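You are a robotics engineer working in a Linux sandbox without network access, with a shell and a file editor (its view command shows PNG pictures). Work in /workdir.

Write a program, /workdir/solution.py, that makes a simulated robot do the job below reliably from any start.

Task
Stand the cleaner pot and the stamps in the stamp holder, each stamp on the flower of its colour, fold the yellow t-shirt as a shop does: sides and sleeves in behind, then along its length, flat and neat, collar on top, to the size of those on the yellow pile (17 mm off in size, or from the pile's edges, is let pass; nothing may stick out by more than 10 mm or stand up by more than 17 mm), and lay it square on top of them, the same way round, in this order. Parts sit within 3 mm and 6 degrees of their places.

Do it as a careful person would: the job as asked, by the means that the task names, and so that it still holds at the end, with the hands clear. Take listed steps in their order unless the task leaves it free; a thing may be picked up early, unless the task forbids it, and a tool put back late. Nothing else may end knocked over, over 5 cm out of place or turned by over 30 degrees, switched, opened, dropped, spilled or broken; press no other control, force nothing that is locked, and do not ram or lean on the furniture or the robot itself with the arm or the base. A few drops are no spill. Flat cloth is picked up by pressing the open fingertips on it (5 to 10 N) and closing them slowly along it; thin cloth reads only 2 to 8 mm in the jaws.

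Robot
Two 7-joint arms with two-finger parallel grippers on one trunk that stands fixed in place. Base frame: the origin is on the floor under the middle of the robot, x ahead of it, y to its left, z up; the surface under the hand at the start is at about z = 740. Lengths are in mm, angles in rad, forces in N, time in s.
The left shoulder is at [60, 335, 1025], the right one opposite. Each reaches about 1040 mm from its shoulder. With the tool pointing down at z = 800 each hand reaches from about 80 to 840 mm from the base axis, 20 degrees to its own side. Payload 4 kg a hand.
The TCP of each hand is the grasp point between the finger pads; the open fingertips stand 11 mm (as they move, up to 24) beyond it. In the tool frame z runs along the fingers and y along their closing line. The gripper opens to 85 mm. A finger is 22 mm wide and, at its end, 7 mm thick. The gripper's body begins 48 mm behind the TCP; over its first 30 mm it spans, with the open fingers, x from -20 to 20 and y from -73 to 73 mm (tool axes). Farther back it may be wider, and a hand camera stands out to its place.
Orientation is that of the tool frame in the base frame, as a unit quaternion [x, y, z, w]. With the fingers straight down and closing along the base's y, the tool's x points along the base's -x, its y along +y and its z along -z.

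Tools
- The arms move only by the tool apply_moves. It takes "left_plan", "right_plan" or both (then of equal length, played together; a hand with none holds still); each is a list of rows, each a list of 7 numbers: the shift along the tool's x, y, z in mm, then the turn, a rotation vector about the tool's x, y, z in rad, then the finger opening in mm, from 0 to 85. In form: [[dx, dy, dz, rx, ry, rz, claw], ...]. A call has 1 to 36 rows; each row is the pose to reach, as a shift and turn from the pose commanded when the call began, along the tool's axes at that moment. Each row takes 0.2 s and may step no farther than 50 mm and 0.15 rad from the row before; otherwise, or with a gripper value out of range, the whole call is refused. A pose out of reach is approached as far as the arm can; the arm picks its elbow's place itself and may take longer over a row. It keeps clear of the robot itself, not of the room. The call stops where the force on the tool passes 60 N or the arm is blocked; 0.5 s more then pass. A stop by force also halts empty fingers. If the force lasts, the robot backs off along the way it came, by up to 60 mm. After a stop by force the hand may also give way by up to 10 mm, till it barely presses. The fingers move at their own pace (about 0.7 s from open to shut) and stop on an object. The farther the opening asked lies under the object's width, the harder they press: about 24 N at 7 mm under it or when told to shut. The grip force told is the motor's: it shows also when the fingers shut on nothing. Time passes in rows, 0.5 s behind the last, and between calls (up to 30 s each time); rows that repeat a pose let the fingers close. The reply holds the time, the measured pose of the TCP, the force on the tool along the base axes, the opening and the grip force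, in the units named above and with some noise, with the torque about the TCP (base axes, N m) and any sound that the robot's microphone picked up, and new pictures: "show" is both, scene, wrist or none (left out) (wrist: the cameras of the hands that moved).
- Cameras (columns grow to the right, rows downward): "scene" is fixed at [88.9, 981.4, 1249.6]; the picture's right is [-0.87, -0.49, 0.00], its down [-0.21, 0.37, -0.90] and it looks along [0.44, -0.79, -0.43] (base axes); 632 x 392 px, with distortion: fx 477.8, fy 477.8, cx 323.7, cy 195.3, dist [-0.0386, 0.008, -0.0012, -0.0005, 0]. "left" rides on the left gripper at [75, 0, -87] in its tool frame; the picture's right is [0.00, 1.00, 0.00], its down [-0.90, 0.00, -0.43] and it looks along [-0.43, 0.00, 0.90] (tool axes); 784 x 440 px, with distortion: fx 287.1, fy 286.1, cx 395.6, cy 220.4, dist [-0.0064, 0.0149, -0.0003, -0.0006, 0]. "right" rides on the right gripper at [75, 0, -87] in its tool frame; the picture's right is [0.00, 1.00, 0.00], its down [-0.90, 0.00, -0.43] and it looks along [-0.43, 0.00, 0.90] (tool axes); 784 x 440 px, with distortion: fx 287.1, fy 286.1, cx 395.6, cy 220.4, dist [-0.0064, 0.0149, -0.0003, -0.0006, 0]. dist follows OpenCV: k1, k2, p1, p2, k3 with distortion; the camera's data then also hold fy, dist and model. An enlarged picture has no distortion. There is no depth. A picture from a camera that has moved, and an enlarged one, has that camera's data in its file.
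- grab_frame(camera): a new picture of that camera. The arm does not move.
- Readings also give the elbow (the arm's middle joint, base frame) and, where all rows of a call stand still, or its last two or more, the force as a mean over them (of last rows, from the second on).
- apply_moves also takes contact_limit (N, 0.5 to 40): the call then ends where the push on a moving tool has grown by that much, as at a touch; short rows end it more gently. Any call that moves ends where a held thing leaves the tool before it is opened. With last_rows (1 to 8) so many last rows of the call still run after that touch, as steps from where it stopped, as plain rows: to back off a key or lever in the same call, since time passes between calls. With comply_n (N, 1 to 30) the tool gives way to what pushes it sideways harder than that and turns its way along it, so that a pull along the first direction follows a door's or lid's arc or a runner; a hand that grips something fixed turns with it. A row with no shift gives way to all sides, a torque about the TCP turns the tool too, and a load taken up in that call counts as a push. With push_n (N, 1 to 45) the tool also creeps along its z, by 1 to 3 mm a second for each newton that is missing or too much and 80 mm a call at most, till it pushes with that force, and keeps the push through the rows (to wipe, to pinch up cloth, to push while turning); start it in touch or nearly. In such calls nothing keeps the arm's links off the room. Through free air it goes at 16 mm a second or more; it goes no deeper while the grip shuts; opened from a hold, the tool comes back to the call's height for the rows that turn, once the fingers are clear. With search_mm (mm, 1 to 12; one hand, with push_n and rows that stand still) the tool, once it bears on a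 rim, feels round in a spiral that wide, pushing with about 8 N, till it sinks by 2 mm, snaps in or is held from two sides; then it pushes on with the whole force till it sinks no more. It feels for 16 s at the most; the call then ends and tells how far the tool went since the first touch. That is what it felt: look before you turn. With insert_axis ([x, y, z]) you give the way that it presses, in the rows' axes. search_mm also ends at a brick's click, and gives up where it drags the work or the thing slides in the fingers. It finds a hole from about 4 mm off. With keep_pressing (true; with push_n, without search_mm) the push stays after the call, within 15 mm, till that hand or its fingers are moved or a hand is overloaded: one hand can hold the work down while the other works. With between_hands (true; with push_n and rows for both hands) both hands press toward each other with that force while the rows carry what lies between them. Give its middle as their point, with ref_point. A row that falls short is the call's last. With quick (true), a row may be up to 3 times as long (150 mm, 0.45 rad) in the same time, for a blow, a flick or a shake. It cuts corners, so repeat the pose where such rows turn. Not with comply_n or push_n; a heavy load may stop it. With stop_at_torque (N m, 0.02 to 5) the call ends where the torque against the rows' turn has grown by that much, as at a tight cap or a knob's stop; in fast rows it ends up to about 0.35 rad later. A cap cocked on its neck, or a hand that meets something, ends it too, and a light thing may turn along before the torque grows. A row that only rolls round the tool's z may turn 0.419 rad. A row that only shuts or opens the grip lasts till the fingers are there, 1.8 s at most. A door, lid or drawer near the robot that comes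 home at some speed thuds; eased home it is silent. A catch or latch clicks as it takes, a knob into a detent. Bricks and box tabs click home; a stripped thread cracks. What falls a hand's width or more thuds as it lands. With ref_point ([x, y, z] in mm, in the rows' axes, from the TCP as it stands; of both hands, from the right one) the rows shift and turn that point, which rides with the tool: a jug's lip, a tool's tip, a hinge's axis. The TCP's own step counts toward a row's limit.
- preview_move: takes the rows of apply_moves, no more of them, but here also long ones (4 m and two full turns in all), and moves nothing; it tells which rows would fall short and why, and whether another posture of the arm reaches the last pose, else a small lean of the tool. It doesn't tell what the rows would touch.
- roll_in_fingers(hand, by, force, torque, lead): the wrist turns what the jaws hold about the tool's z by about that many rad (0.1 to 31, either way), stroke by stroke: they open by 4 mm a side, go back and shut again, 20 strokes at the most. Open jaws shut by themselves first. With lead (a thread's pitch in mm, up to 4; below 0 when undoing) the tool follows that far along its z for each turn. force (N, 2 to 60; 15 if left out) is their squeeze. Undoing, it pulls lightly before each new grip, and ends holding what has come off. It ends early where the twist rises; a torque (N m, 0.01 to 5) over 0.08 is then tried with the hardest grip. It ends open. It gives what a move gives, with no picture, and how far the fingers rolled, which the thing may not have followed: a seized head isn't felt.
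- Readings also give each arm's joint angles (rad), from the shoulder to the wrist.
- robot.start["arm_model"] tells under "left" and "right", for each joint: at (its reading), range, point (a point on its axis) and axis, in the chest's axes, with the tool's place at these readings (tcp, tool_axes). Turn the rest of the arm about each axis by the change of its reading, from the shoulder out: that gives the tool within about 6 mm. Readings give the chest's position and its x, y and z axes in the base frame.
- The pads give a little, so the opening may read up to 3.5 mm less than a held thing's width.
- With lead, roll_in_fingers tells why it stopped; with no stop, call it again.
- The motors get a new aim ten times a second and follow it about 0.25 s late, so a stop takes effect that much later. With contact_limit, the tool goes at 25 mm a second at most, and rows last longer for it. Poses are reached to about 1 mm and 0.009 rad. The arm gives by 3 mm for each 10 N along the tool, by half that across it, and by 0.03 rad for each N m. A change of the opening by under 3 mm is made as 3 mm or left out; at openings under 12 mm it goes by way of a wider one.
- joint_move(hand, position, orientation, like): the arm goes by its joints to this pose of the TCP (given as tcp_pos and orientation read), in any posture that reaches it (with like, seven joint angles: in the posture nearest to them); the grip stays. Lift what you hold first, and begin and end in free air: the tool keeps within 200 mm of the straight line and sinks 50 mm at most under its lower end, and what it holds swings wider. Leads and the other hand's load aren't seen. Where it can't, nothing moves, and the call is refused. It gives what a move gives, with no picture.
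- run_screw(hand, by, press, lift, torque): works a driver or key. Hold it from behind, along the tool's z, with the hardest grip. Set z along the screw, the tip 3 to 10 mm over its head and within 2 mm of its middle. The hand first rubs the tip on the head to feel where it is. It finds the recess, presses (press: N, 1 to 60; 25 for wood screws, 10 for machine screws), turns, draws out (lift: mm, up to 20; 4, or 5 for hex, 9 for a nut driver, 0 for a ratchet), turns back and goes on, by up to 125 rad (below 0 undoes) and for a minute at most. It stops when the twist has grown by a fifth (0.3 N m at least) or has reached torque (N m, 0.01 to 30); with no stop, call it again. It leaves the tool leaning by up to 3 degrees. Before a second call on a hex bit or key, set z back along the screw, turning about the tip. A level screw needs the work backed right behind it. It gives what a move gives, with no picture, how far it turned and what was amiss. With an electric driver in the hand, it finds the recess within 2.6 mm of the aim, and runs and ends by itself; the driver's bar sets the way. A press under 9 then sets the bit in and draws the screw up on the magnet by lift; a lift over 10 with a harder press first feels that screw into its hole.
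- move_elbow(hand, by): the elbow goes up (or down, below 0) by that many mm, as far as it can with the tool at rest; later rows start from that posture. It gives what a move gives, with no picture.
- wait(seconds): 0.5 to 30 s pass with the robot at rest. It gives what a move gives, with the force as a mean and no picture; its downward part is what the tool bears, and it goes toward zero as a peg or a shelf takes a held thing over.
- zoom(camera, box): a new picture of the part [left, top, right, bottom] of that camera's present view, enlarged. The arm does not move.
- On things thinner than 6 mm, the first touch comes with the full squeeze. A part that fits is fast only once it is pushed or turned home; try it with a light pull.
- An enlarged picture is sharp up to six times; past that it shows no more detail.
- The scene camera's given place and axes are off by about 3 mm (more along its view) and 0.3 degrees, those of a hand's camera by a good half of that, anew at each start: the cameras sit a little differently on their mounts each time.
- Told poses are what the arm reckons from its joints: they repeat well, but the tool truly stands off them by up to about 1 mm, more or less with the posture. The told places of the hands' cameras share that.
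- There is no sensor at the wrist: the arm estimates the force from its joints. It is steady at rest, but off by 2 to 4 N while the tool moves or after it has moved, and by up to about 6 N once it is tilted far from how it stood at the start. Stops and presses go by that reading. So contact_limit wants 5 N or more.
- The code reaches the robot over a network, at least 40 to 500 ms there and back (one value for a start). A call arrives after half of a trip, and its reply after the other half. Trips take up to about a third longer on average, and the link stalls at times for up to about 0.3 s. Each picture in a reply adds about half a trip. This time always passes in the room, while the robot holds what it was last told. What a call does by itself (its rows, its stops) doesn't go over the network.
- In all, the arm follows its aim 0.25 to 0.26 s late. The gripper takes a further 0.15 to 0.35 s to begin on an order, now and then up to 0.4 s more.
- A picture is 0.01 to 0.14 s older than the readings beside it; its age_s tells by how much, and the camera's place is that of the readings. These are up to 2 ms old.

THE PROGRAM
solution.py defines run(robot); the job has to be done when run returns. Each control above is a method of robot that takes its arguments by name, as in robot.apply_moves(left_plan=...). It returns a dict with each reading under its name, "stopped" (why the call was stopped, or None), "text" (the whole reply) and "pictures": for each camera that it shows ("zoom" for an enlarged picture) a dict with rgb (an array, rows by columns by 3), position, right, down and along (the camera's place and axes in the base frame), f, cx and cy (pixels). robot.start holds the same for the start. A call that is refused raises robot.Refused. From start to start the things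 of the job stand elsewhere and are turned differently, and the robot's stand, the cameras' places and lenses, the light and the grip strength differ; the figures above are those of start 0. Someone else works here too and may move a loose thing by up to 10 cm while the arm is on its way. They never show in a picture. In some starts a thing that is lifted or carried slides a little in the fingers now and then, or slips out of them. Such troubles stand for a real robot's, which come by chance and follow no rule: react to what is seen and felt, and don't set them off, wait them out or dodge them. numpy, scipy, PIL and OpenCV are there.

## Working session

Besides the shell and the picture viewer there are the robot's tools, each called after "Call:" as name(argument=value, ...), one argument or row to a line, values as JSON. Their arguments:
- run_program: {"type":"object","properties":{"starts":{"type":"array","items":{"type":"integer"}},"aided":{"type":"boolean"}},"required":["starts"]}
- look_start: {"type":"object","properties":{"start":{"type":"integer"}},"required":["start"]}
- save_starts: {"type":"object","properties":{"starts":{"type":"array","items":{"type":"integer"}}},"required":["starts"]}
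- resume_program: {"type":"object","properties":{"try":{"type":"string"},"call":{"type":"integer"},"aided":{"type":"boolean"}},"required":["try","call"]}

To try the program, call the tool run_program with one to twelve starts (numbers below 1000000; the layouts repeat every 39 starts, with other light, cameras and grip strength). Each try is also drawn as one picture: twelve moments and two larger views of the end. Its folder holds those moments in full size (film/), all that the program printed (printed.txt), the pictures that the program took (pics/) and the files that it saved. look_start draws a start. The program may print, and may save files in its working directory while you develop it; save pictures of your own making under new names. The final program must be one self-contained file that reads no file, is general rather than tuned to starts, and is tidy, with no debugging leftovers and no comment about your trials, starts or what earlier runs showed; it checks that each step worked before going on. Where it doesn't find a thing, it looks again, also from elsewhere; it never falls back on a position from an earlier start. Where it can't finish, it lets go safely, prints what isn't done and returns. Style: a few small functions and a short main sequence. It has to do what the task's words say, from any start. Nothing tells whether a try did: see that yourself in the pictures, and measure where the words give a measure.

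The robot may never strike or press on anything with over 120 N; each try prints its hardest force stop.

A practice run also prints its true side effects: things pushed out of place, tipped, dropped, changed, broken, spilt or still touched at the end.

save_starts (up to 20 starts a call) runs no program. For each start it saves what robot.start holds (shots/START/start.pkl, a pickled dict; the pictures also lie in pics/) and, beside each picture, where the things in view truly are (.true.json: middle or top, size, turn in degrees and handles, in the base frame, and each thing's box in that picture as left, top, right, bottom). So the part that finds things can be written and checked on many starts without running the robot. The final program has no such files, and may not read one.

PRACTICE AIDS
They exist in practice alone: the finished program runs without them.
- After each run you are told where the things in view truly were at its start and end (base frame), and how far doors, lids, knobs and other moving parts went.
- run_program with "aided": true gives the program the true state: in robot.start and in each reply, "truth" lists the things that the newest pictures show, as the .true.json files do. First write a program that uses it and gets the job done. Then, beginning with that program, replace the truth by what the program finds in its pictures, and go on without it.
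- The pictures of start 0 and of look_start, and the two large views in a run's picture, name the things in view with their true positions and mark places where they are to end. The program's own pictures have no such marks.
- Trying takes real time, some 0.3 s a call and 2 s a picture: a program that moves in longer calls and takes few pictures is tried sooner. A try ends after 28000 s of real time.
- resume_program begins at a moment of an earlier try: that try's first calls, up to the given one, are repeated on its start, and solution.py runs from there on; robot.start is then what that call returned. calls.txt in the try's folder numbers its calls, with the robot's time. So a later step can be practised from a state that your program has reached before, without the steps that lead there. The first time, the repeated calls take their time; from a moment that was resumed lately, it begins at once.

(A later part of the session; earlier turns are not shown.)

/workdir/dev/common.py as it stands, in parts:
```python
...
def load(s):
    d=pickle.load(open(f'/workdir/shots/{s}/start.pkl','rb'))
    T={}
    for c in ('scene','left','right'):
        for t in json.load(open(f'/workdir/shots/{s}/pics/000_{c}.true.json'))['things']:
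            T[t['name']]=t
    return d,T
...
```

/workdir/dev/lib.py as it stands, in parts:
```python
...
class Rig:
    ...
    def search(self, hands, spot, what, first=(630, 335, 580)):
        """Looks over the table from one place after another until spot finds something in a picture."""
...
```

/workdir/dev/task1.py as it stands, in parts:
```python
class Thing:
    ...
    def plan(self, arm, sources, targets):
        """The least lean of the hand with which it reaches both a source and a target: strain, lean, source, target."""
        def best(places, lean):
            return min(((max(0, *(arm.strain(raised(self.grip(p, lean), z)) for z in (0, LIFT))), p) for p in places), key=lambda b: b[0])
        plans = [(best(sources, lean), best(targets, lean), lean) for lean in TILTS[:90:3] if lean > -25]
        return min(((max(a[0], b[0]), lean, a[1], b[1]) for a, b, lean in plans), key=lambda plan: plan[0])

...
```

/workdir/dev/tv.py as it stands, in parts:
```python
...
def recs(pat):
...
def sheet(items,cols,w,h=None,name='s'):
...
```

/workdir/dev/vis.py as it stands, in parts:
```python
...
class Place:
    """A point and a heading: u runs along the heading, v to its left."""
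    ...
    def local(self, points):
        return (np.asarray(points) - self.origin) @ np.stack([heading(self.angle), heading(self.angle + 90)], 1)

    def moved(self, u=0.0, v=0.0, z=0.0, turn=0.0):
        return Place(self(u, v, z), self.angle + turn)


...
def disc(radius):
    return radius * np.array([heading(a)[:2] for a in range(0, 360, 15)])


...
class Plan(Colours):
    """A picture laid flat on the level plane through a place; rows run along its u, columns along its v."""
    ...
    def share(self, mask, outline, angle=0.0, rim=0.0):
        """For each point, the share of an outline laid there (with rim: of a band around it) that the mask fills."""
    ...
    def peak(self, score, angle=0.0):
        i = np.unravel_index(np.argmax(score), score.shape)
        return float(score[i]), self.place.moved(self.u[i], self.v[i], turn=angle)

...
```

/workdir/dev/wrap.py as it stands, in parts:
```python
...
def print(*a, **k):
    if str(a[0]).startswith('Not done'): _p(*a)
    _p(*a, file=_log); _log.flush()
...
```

```bash
cd /workdir; cat dev/show.py; python3 dev/show.py 3 520 016_78:fold_shirt 016_83:fold_shirt 016_80:fold_shirt 016_102:fold_shirt 016_90:fold_shirt 2>&1 | tail -3
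```

```text
"""show.py cols w RUN_START:n,n,.. | RUN:tagsuffix[k]  [crop=l,t,r,b]"""
exec(open('/workdir/dev/tv.py').read())
items=[]; crop=None
for a in sys.argv[3:]:
    if a.startswith('crop='): crop=[int(v) for v in a[5:].split(',')]; continue
    pat,what=a.split(':'); pat=pat.replace('_','_start') if '_' in pat else pat+'_*'
    by={}
    for d,r in recs(pat): by.setdefault(d,[]).append(r)
    for d,R in by.items():
        for w in what.split(','):
            if w.isdigit(): rs=[r for r in R if r['n']==int(w)]
            else:
                tag,k=(w.split('@')+[None])[:2]; rs=[r for r in R if r['tag'].endswith(tag)]
                if k is not None: rs=rs[int(k):][:1]
            for r in rs:
                im=r['cam']['rgb']
                if crop and 'dist' in r['cam']: im=im[crop[1]:crop[3],crop[0]:crop[2]]
                items.append((f"{d.split('start')[1]} #{r['n']} {r['tag'].split('/')[-1]}",im))
w=int(sys.argv[2]); sheet(items,int(sys.argv[1]),w,crop and w*(crop[3]-crop[1])//(crop[2]-crop[0]))
```

```bash
cd /workdir; python3 dev/show.py 4 480 016_78:snap 016_83:snap 016_80:snap 016_102:snap 016_90:snap 2>&1 | tail -3
```

```text
(no output)
```

View /workdir/viz/s.png

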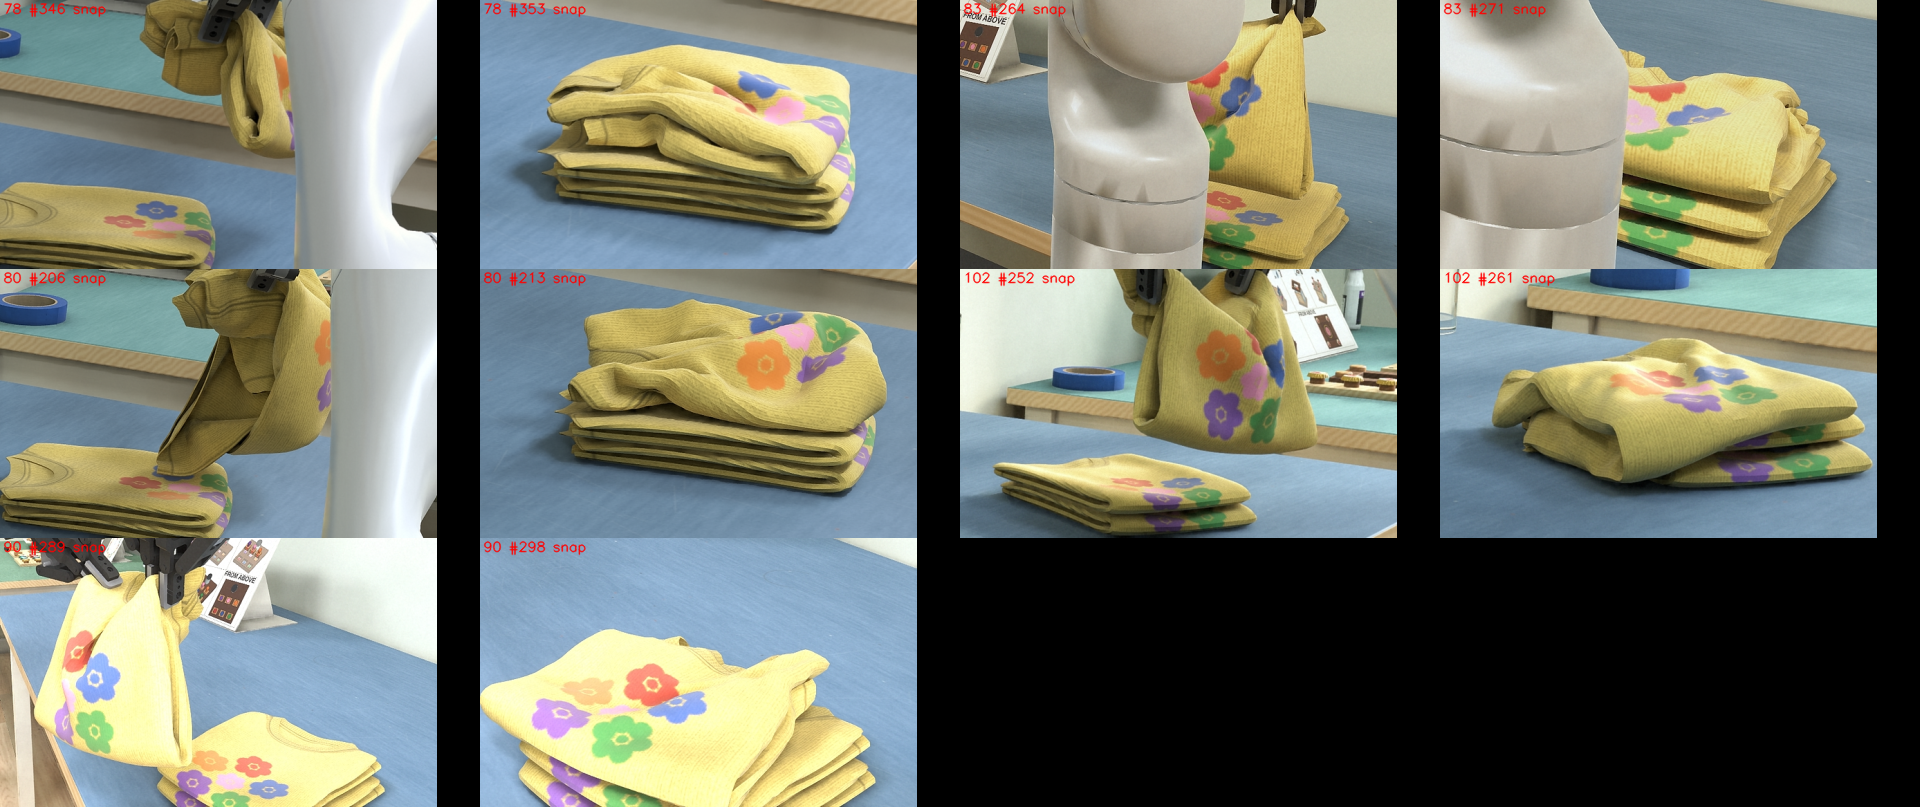

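```bash
cd /workdir; python3 dev/show.py 5 390 016_78:327,334,341,fold_shirt@-1 016_83:259,fold_shirt@-1 016_80:180,187,fold_shirt@-1 016_102:239,246,fold_shirt@-1 016_90:263,270,fold_shirt@-1 crop=200,0,590,300
```

```text
(no output)
```

View /workdir/viz/s.png

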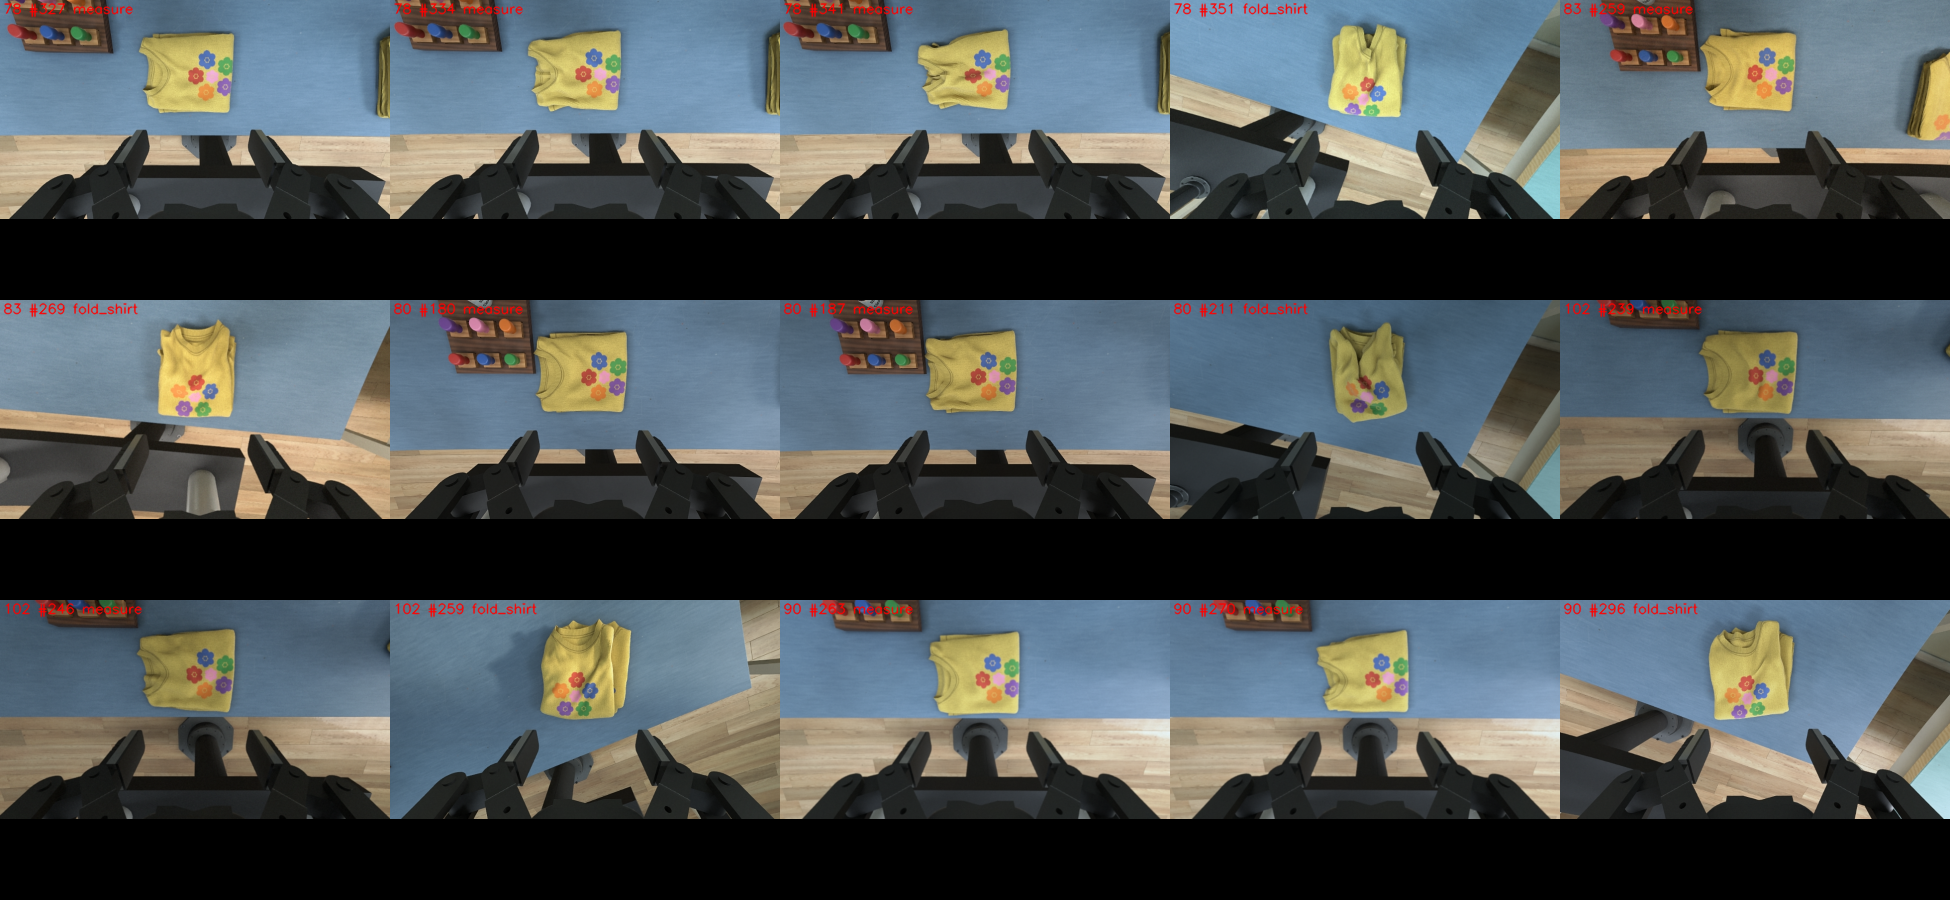

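```bash
cd /workdir; sed -n '171,172p;181p' runs/016_start101/calls.txt | cut -c1-400; ls runs/016_start101; echo; tail -32 runs/016_start91/log.txt | cut -c1-200; echo; cat runs/016_start109/log.txt | cut -c1-200; for s in 78 83 85 80 91 93 101 102 115 109 90 105; do echo -n "$s: "; grep -c "insert  -> True" runs/016_start$s/log.txt | tr '\n' ' '; grep -c "insert  -> False" runs/016_start$s/log.txt | tr '\n' ' ';  grep " lower " runs/016_start$s/log.txt | awk '{printf "%s ", $6}'; echo; done
```

```text
171 262.0 s apply_moves
172 263.1 s apply_moves
181 283.4 s apply_moves
calls.txt
film
film.png
log.txt
pics
printed.txt
rec.pkl
solution.py
start.pkl

[297s 444r #190] lower  -> 7.90 (array([-0.4,  0.1,  7.9, -0.1, -0. ,  0. ]), 23.5)
[304s 453r #194] lower  -> 0.30 (array([ 0.4,  0.3,  0.3, -0.2,  0.2, -0.2]), 23.5)
[309s 460r #197] search  -> P(674.0,398.4,740,0.0) 
[312s 464r #199] refit  -> True ('P(672.8,401.0,740,-0.0)', np.float64(-0.4), [[671.0, 400.0, 751.0], -90.0, 0])
[312s 464r #199] insert  -> False 
[314s 468r #201] fit  -> P(441.9,226.5,740,-5.5) ('blue', [[441.0, 226.0, 764.0], -95.0, 0])
[316s 471r #203] fit  -> P(441.7,226.8,740,-5.4) ('blue', [[441.0, 226.0, 764.0], -95.0, 0])
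[321s 478r #207] held_place  -> P(440.8,227.9,818,-5.3) 
[323s 483r #209] refit  -> True ('P(673.0,400.9,740,0.1)', np.float64(-0.4), [[671.0, 400.0, 751.0], -90.0, 0])
[328s 489r #212] lower  -> 8.10 (array([-0.5,  0.9,  8.1, -0.5,  0.1, -0.2]), 23.5)
[335s 499r #216] lower  -> -1.00 (array([-0.2,  0.6, -1. ,  0. ,  0. ,  0. ]), 23.5)
[340s 506r #219] search  -> P(674.0,397.9,740,0.0) 
[343s 510r #221] refit  -> True ('P(672.7,400.9,740,-0.0)', np.float64(-0.4), [[671.0, 400.0, 751.0], -90.0, 0])
[343s 510r #221] insert  -> False 
[345s 515r #223] fit  -> P(441.0,228.2,740,-10.0) ('blue', [[440.0, 228.0, 764.0], -100.0, 0])
[347s 518r #225] fit  -> P(440.9,228.6,740,-10.1) ('blue', [[440.0, 228.0, 764.0], -100.0, 0])
[352s 525r #229] held_place  -> P(440.2,229.4,818,-9.8) 
[354s 530r #231] refit  -> True ('P(672.8,400.8,740,0.0)', np.float64(-0.4), [[671.0, 400.0, 751.0], -90.0, 0])
[359s 537r #234] lower  -> 8.50 (array([ 0.5,  0.5,  8.5,  0.3, -0.3, -0.3]), 23.5)
[367s 547r #238] lower  -> -0.10 (array([ 0.4, -0.5, -0.1,  0.3, -0. , -0.1]), 23.5)
[371s 554r #241] search  -> P(674.0,399.6,740,0.0) 
[374s 558r #243] refit  -> True ('P(672.8,401.1,740,-0.0)', np.float64(-0.4), [[671.0, 400.0, 751.0], -90.0, 0])
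[374s 558r #243] insert  -> False 
[376s 562r #245] fit  -> P(440.8,228.3,740,-5.3) ('blue', [[440.0, 228.0, 764.0], -95.0, 0])
[378s 565r #247] fit  -> P(440.9,228.8,740,-5.1) ('blue', [[440.0, 228.0, 764.0], -95.0, 0])
[383s 572r #251] held_place  -> P(439.8,229.1,818,-5.2) 
  !! #252 apply_moves insert stopped in row 8 (left hand): the held thing left the tool; the commanded pose is now the measured one []
[389s 582r #257] refit  -> True ('P(672.7,400.8,740,0.1)', np.float64(-0.4), [[671.0, 400.0, 751.0], -90.0, 0])
[398s 591r #261] search  -> P(674.0,397.8,740,0.0) 
[400s 596r #263] refit  -> True ('P(672.8,400.8,740,-0.0)', np.float64(-0.4), [[671.0, 400.0, 751.0], -90.0, 0])
[400s 596r #263] insert  -> False 
Not done: the blue stamp is nowhere to be seen

layout 31 {'wipe2': 0, 'open2': 36, 'wipe': 10, 'force4': 8, 'k3': 1, 'k4': 3}
[21s 24r #6] search  -> P(622.0,398.0,740,0.0) 
[25s 30r #8] refit  -> True ('P(623.6,399.4,740,0.2)', 0.0, [[621.0, 400.0, 751.0], -90.0, 0])
[25s 34r #10] refit  -> True ('P(623.4,399.4,740,0.2)', np.float64(0.8), [[621.0, 400.0, 751.0], -90.0, 0])
[33s 43r #13] search  -> P(740.0,-306.1,740,0.0) 
Not done: the room for the cleaner pot is nowhere to be seen
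78: 7 7 0.00 -0.20 -0.30 -0.30 15.80 6.80 -0.00 0.10 6.40 0.60 6.90 -0.30 7.40 0.20 -0.00 7.70 0.30 7.10 -0.60 7.20 -0.30 -0.00 
83: 7 5 0.28 7.40 0.20 -0.00 0.00 -0.10 -0.20 -0.20 8.20 0.30 7.41 1.00 8.13 0.59 0.10 
85: 7 3 0.00 -0.30 -0.40 7.80 -1.80 -0.20 -0.30 -0.00 -0.30 7.90 -1.20 0.00 
80: 7 0 0.20 -0.10 -0.20 -0.00 0.00 0.10 0.10 0.00 
91: 5 7 0.30 -0.10 -0.30 -0.40 -0.20 7.40 -1.30 14.90 13.60 0.10 7.90 0.30 8.10 -1.00 8.50 -0.10 
93: 7 2 0.20 0.10 0.00 0.11 0.10 -0.30 7.80 -0.70 -0.10 7.80 0.00 -0.20 
101: 7 1 -0.19 0.00 0.10 -0.20 -0.11 -0.20 6.80 0.30 -0.20 0.10 
102: 7 3 0.18 2.99 -0.20 0.10 0.10 0.20 8.10 -0.20 16.00 6.70 0.10 7.81 -0.20 0.20 
115: 7 4 -0.00 -0.08 -0.70 7.30 -0.40 6.70 -0.90 -0.30 -0.20 -0.10 0.00 7.90 -1.10 -0.30 
109: 0 0 
90: 7 3 0.21 8.89 0.71 0.29 0.10 0.00 0.20 0.10 7.20 0.10 0.20 7.20 -0.20 -0.30 
105: 7 1 -0.12 0.10 -0.10 -0.10 0.10 -0.31 0.10 7.50 -0.20 -0.00 
```

```bash
cd /workdir; cat dev/tv.py | head -30; cat > dev/t7.py <<'E'
exec(open('/workdir/dev/tv.py').read())
import re,collections
PO=dict(purple=(0,57.5),pink=(0,0),orange=(0,-57.5),red=(-65,57.5),blue=(-65,0),green=(-65,-57.5))
by={}
for d,r in recs(sys.argv[1]+'_*'): by.setdefault(d,[]).append(r)
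for d,R in by.items():
    L=open(d+'/log.txt').read().split('\n'); out=[]; name=None; hp=None
    for i,l in enumerate(L):
        m=re.search(r"\] fit .*\('(\w+)'",l)
        if m: name=m.group(1)
        m=re.search(r"#(\d+)\] refit  -> True \('P\(([-\d.,]+)\)",l)
        if m:
            n=int(m.group(1)); new=np.array([float(v) for v in m.group(2).split(',')])
            if name in PO and 'lower' in L[i+1] and 'held_place' in L[i-1]:
                r=[r for r in R if r['n']==n][0]; T={t['name'].split()[0]:t for t in r['truth']}
                if name in T and 'stamp' in T:
                    e=np.array(T[name]['centre'][:2])-T['stamp']['centre'][:2]-PO[name]+new[:2]-hp[:2]
                    out.append('%s%s(%.1f,%.1f,%.0f)'%(name[:2],'X' if float(L[i+1].split()[5])>4 else '',*e,(T[name]['yaw']-T['stamp']['yaw']+90)%180-90))
            hp=new
    print(d[-8:],' '.join(out))
E
python3 dev/t7.py 016
```

```text
import sys,glob,pickle,time,numpy as np,cv2,os
sys.path.insert(0,'/workdir/dev'); os.chdir('/tmp')
exec(''.join(open(f'/workdir/dev/{f}.py').read() for f in ('lib','vis','task1','task2')))
np.set_printoptions(precision=1,suppress=True,linewidth=200)
def load_rec(d):
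    R=[]
    with open(d+'/rec.pkl','rb') as f:
        while True:
            try: x=pickle.load(f)
            except EOFError: return R
            R+=x if isinstance(x,list) else [x]
def recs(pat):
    for d in sorted(glob.glob('/workdir/runs/'+pat)):
        if not os.path.exists(d+'/rec.pkl'): continue
        gain={}
        for i,r in enumerate(load_rec(d)):
            c=r['cam']
            if 'gain' not in c and r['tag']!='snap':
                hand=r['hand']='right' if i==1 or r['tag'] in('pot','pot held','down','strip','final') else 'left'
                gain.setdefault(hand,white_balance(c['rgb'])); c['gain']=exposed(c['rgb'],gain[hand]); c['claw']=85 if r['tag'] in ('survey','holder','end','down','strip','packet','final') else 45
            r['T']={t['name'].split()[0] if 'stamp holder' not in t['name'] else 'holder':t for t in (r['truth'] or [])[::-1]}
            yield d.split('/')[-1],r
def sheet(items,cols,w,h=None,name='s'):
    h=h or w*440//784; ims=[]
    for label,a in items:
        a=a[...,::-1] if a.dtype==np.uint8 else np.clip(a[...,::-1]*255,0,255).astype(np.uint8)
        s=min(w/a.shape[1],h/a.shape[0]); a=cv2.resize(np.ascontiguousarray(a),None,fx=s,fy=s,interpolation=cv2.INTER_AREA)[:h,:w]; im=np.zeros((h,w,3),np.uint8); im[:a.shape[0],:a.shape[1]]=a
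        cv2.putText(im,label,(3,13),0,.45,(0,0,255),1,cv2.LINE_AA); ims.append(im)
    while len(ims)%cols: ims.append(np.zeros_like(ims[0]))
    cv2.imwrite(f'/workdir/viz/{name}.png',np.vstack([np.hstack(ims[i:i+cols]) for i in range(0,len(ims),cols)]))Traceback (most recent call last):
  File "/workdir/dev/t7.py", line 7, in <module>
    L=open(d+'/log.txt').read().split('\n'); out=[]; name=None; hp=None
      ~~~~^^^^^^^^^^^^^^
FileNotFoundError: [Errno 2] No such file or directory: '016_start101/log.txt'
```

```bash
cd /workdir; python3 dev/show.py 3 640 016_91:207,209,257 016_78:held_place@4,insert@4 016_109:search@3
```

```text
(no output)
```

View /workdir/viz/s.png

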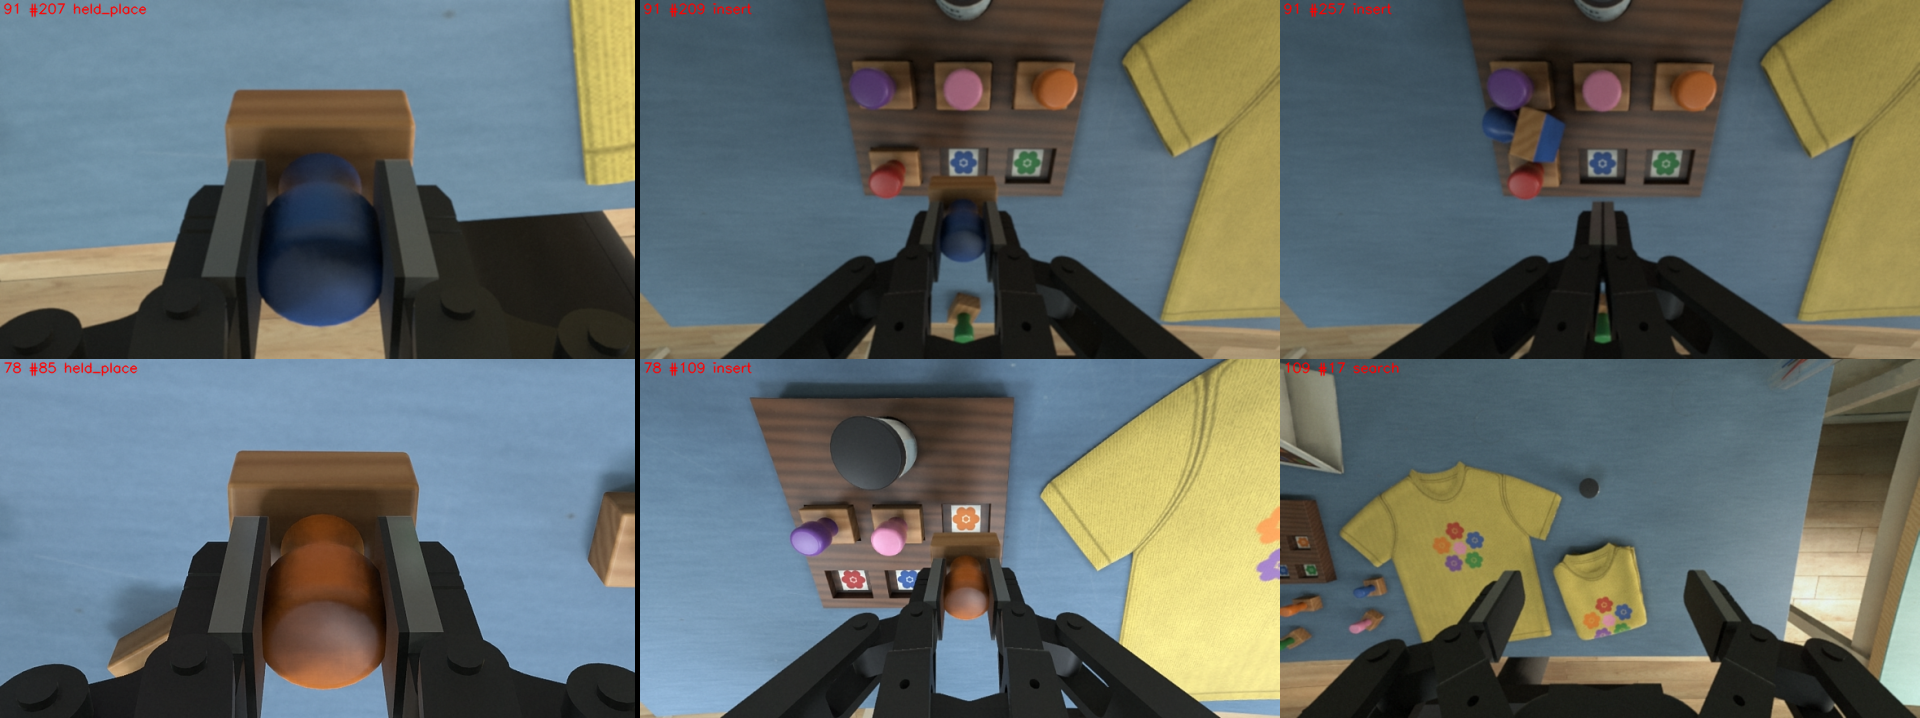

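```bash
cd /workdir; sed -i "s#open(d+'/log.txt')#open('/workdir/runs/'+d+'/log.txt')#" dev/t7.py; python3 dev/t7.py 016
```

```text
start101 pu(1.2,-0.3,0) pi(1.1,-1.0,0) or(1.1,-0.2,0) re(0.5,0.2,0) blX(1.4,-0.1,0) bl(1.4,0.0,0) gr(0.5,-0.1,0)
start102 pu(0.9,1.9,0) pi(0.7,-0.2,0) or(-1.2,-0.1,0) re(-0.9,1.1,0) blX(0.4,0.0,7) blX(-2.9,0.1,-9) bl(-0.5,0.2,0) grX(1.5,0.4,0) gr(0.6,-0.5,0)
start105 pu(-0.9,2.4,0) pi(-1.0,-0.8,0) or(2.2,0.8,0) re(1.5,0.2,0) bl(-0.5,-0.1,0) grX(0.2,-0.5,0) gr(-0.6,1.4,0)
start109 
start115 pu(0.6,1.4,1) piX(2.3,0.1,0) piX(2.0,-0.9,5) pi(1.2,0.1,0) or(-0.2,-0.2,0) re(0.7,0.4,0) bl(1.1,0.7,0) grX(-0.1,-0.6,7) gr(1.1,0.6,0)
_start78 pu(1.3,1.0,0) pi(1.9,-0.2,0) orX(1.8,-0.5,-9) or(1.0,0.6,-1) re(0.4,1.7,0) blX(-0.4,-0.3,0) blX(1.3,0.1,0) blX(-0.5,-0.1,0) bl(1.2,0.3,0) grX(1.5,1.4,0) grX(0.8,0.7,0) grX(1.6,1.7,0) gr(0.9,0.3,0)
_start80 pu(-0.4,0.9,0) pi(-0.5,1.5,0) or(-0.3,-0.4,0) re(0.2,-0.6,0) bl(-0.3,-0.1,1) gr(1.2,-0.4,0)
_start83 puX(-0.1,0.7,0) pu(1.1,0.7,0) pi(-0.3,0.7,0) or(2.1,-0.3,0) re(0.1,0.4,0) bl(2.1,-0.1,0) grX(0.3,0.6,0) grX(0.8,1.3,0) grX(1.6,-0.6,0) gr(0.7,1.3,0)
_start85 pu(1.5,-0.6,0) piX(0.7,1.0,0) pi(1.1,1.2,0) or(-0.7,0.3,0) re(0.3,0.4,0) bl(0.5,0.0,0) grX(0.8,0.5,9) gr(1.3,0.2,0)
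_start90 pu(1.5,1.5,0) pi(1.0,0.7,0) or(0.8,0.8,0) re(-0.2,1.0,-1) blX(0.6,-0.6,0) bl(0.0,0.0,0) grX(0.8,1.7,0) gr(0.7,1.2,0)
_start91 pu(1.2,0.7,0) pi(1.2,1.7,0) or(2.2,0.4,0) reX(0.7,-0.5,0) reX(1.6,-1.0,-1) re(0.2,-0.1,0) blX(1.7,0.7,0) blX(1.2,0.9,0) blX(1.1,-0.1,4)
_start93 pu(-0.1,-0.7,0) pi(0.6,2.9,0) or(1.0,-0.5,0) re(0.9,-0.5,0) blX(0.8,-0.1,0) bl(1.8,0.0,0) grX(1.4,0.3,0) gr(0.8,-0.3,0)
```

```bash
cd /workdir; cat > dev/t8.py <<'E'
exec(open('/workdir/dev/tv.py').read())
import re
PO=dict(purple=(0,57.5),pink=(0,0),orange=(0,-57.5),red=(-65,57.5),blue=(-65,0),green=(-65,-57.5))
by={}; items=[]
for d,r in recs(sys.argv[1]+'_*'): by.setdefault(d,[]).append(r)
for d,R in by.items():
    L=open('/workdir/runs/'+d+'/log.txt').read().split('\n'); out=[]; name=None
    for i,l in enumerate(L):
        m=re.search(r"\] fit .*\('(\w+)'",l)
        if m: name=m.group(1)
        m=re.search(r"#(\d+)\] refit  -> True \('P\(([-\d.,]+)\)",l)
        if m and name in PO and 'lower' in L[i+1] and 'held_place' in L[i-1]:
            n=int(m.group(1)); h=[float(v) for v in m.group(2).split(',')]; r=[r for r in R if r['n']==n][0]
            place=Place(h[:3],h[3]).moved(*PO[name],13); plan=Plan(dict(r['cam'],claw=500),place,(24,26),0.25)
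            if name in('green','purple') and name+d not in [k[0] for k in items]: items.append((name+d,plan.rgb[::-1,::-1]))
sheet([(a[-3:]+a[:2],b) for a,b in items],8,210,195)
E
python3 dev/t8.py 016
```

```text
(no output)
```

View /workdir/viz/s.png

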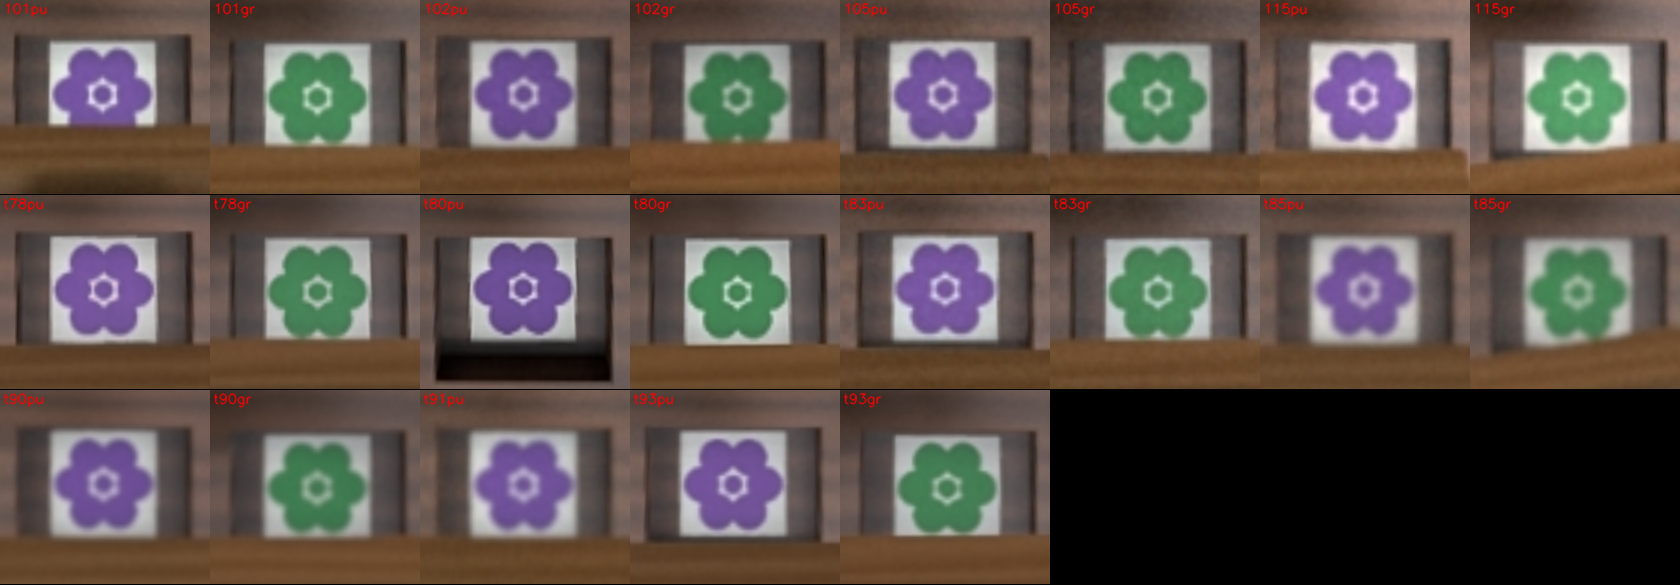

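```bash
cd /workdir; python3 - <<'E'
s=open('dev/t8.py').read()
s=s[:s.index("            if name in('green'")]+'''            light=plan.rgb.min(-1); ring=plan.share(light,disc(4.4))*4.4**2-plan.share(light,disc(2.9))*2.9**2
            score=ring/(4.4**2-2.9**2)-plan.share(light,disc(5),rim=4)*.5-plan.share(light,disc(2.3))*.5
            sc,p=plan.peak(score*(np.hypot(plan.u,plan.v)<5)); e=place.local(p())
            out.append('%s%s(%.1f,%.1f|%.2f)'%(name[:2],'X' if float(L[i+1].split()[5])>4 else '',*e,sc)); items.append((name,*e,float(L[i+1].split()[5])>4))
    print(d[-3:],' '.join(out))
for k in PO: print(k,np.mean([i[1:] for i in items if i[0]==k],0)*10,np.std([i[1:3] for i in items if i[0]==k],0)*10)
'''
open('dev/t8.py','w').write(s)
E
python3 dev/t8.py 016
```

```text
101 pu(0.5,0.5|0.18) pi(0.5,-0.0|0.10) or(0.3,-0.2|0.16) re(-0.2,0.7|0.16) blX(-0.5,0.0|0.16) bl(-0.5,-0.0|0.15) gr(-0.2,-0.5|0.14)
102 pu(0.5,0.3|0.14) pi(0.7,0.0|0.08) or(0.7,-0.3|0.13) re(-0.2,0.5|0.15) blX(-0.5,0.0|0.16) blX(-0.5,-0.0|0.14) bl(-0.5,-0.0|0.16) grX(-0.2,-0.5|0.13) gr(-0.2,-0.5|0.13)
105 pu(0.5,0.5|0.15) pi(0.5,0.0|0.08) or(0.5,-0.7|0.14) re(-0.2,0.5|0.14) bl(-0.5,-0.3|0.16) grX(-0.2,-0.8|0.15) gr(0.0,-0.8|0.15)
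109 
115 pu(0.3,0.3|0.17) piX(0.3,0.0|0.09) piX(0.3,0.0|0.08) pi(0.3,-0.3|0.09) or(0.3,-0.5|0.15) re(-0.5,0.5|0.17) bl(-0.5,-0.0|0.19) grX(-0.2,-0.5|0.16) gr(-0.2,-0.5|0.16)
t78 pu(0.5,0.5|0.15) pi(0.5,-0.3|0.07) orX(0.5,-0.7|0.13) or(0.5,-0.8|0.13) re(-0.2,0.5|0.14) blX(-0.5,0.0|0.14) blX(-0.5,0.0|0.16) blX(-0.5,0.0|0.16) bl(-0.5,0.0|0.15) grX(0.0,-0.7|0.13) grX(0.0,-0.7|0.14) grX(0.0,-0.7|0.13) gr(-0.2,-0.7|0.14)
t80 pu(1.0,0.5|0.15) pi(0.5,0.0|0.08) or(0.8,-0.8|0.14) re(-0.3,0.5|0.15) bl(-0.5,-0.0|0.16) gr(-0.2,-0.8|0.14)
t83 puX(0.8,-0.0|0.15) pu(0.2,0.2|0.15) pi(0.5,0.0|0.07) or(0.5,-0.5|0.13) re(-0.5,0.5|0.14) bl(-0.5,-0.3|0.13) grX(0.0,-0.7|0.12) grX(0.0,-0.8|0.13) grX(-0.3,-0.7|0.14) gr(-0.2,-0.5|0.14)
t85 pu(0.5,0.0|0.12) piX(0.5,-0.2|0.07) pi(0.5,-0.3|0.06) or(0.5,-0.5|0.10) re(-0.5,0.2|0.12) bl(-0.7,-0.0|0.12) grX(-0.3,-0.8|0.11) gr(-0.3,-0.8|0.12)
t90 pu(0.8,0.3|0.13) pi(0.3,0.3|0.06) or(0.5,-0.5|0.11) re(-0.5,0.5|0.13) blX(-0.8,0.0|0.14) bl(-0.8,0.3|0.12) grX(-0.2,-0.8|0.12) gr(-0.3,-0.7|0.12)
t91 pu(0.5,0.5|0.12) pi(0.5,0.3|0.07) or(0.5,-0.5|0.12) reX(-0.5,0.5|0.12) reX(-0.5,0.5|0.12) re(-0.5,0.5|0.12) blX(-1.0,0.3|0.13) blX(-0.8,0.3|0.12) blX(-0.5,0.2|0.12)
t93 pu(0.5,0.5|0.13) pi(0.5,0.0|0.08) or(0.8,-0.5|0.13) re(-0.2,0.5|0.13) blX(-0.5,-0.0|0.13) bl(-0.5,-0.0|0.13) grX(-0.2,-0.5|0.12) gr(-0.3,-0.7|0.13)
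purple [5.4 3.3 0.8] [2.  1.9]
pink [ 4.5 -0.4  2.1] [1.4 1.6]
orange [ 5.2 -5.4  0.8] [1.6 1.7]
red [-3.8  5.   1.5] [1.2 1. ]
blue [-5.7  0.2  5.2] [1.4 1.3]
green [-1.8 -6.7  5.5] [1.1 1.2]
```

```bash
cd /workdir; python3 - <<'E'
import json,collections
L=json.load(open('dev/layouts.json')); known={0,2,5,7,12,13,15,23,24,27,31,37,38}
by=collections.defaultdict(list)
for k,v in L.items(): by[v[1]].append(f"{k}{'*' if int(k) in known else ''}:{v[0]}")
for y in sorted(by): print(y,' '.join(by[y]))
import glob,os
for n in range(39):
    for f in glob.glob(f'shots/{n}/pics/*.true.json'):
        T=json.load(open(f)); T=T if isinstance(T,list) else T.get('things',T)
        p=[t for t in T if t['name'].startswith('folded') and t['centre'][2]>760]
        if p and n not in known: print(n,p[0]['centre'][:2],p[0]['yaw']+90,end='; '); break
E
```

```text
-149 12*:676 23*:726 26:526 27*:626 35:626 36:626
-113 30:662
-99 2*:526 3:576 4:626 6:576 11:576 16:576 17:576 21:576 24*:676 34:526
-49 10:526 14:626 15*:626 19:676 28:676 29:526 33:626
-46 22:514
-34 25:618
1 0*:576 7*:526 8:526 13*:626 18:676 20:676 31*:576 32:576
41 9:569
51 1:626 5*:526 37*:676 38*:576
4 [575.0, -456.0] 0.0; 8 [415.0, -313.0] 1.0; 9 [455.0, -300.0] 0.0; 17 [519.0, -502.0] -8.0; 18 [591.0, -323.0] 15.0; 21 [519.0, -497.0] -13.0; 26 [427.0, -479.0] -9.0; 32 [471.0, -427.0] 0.0; 34 [479.0, -421.0] -9.0; 
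```

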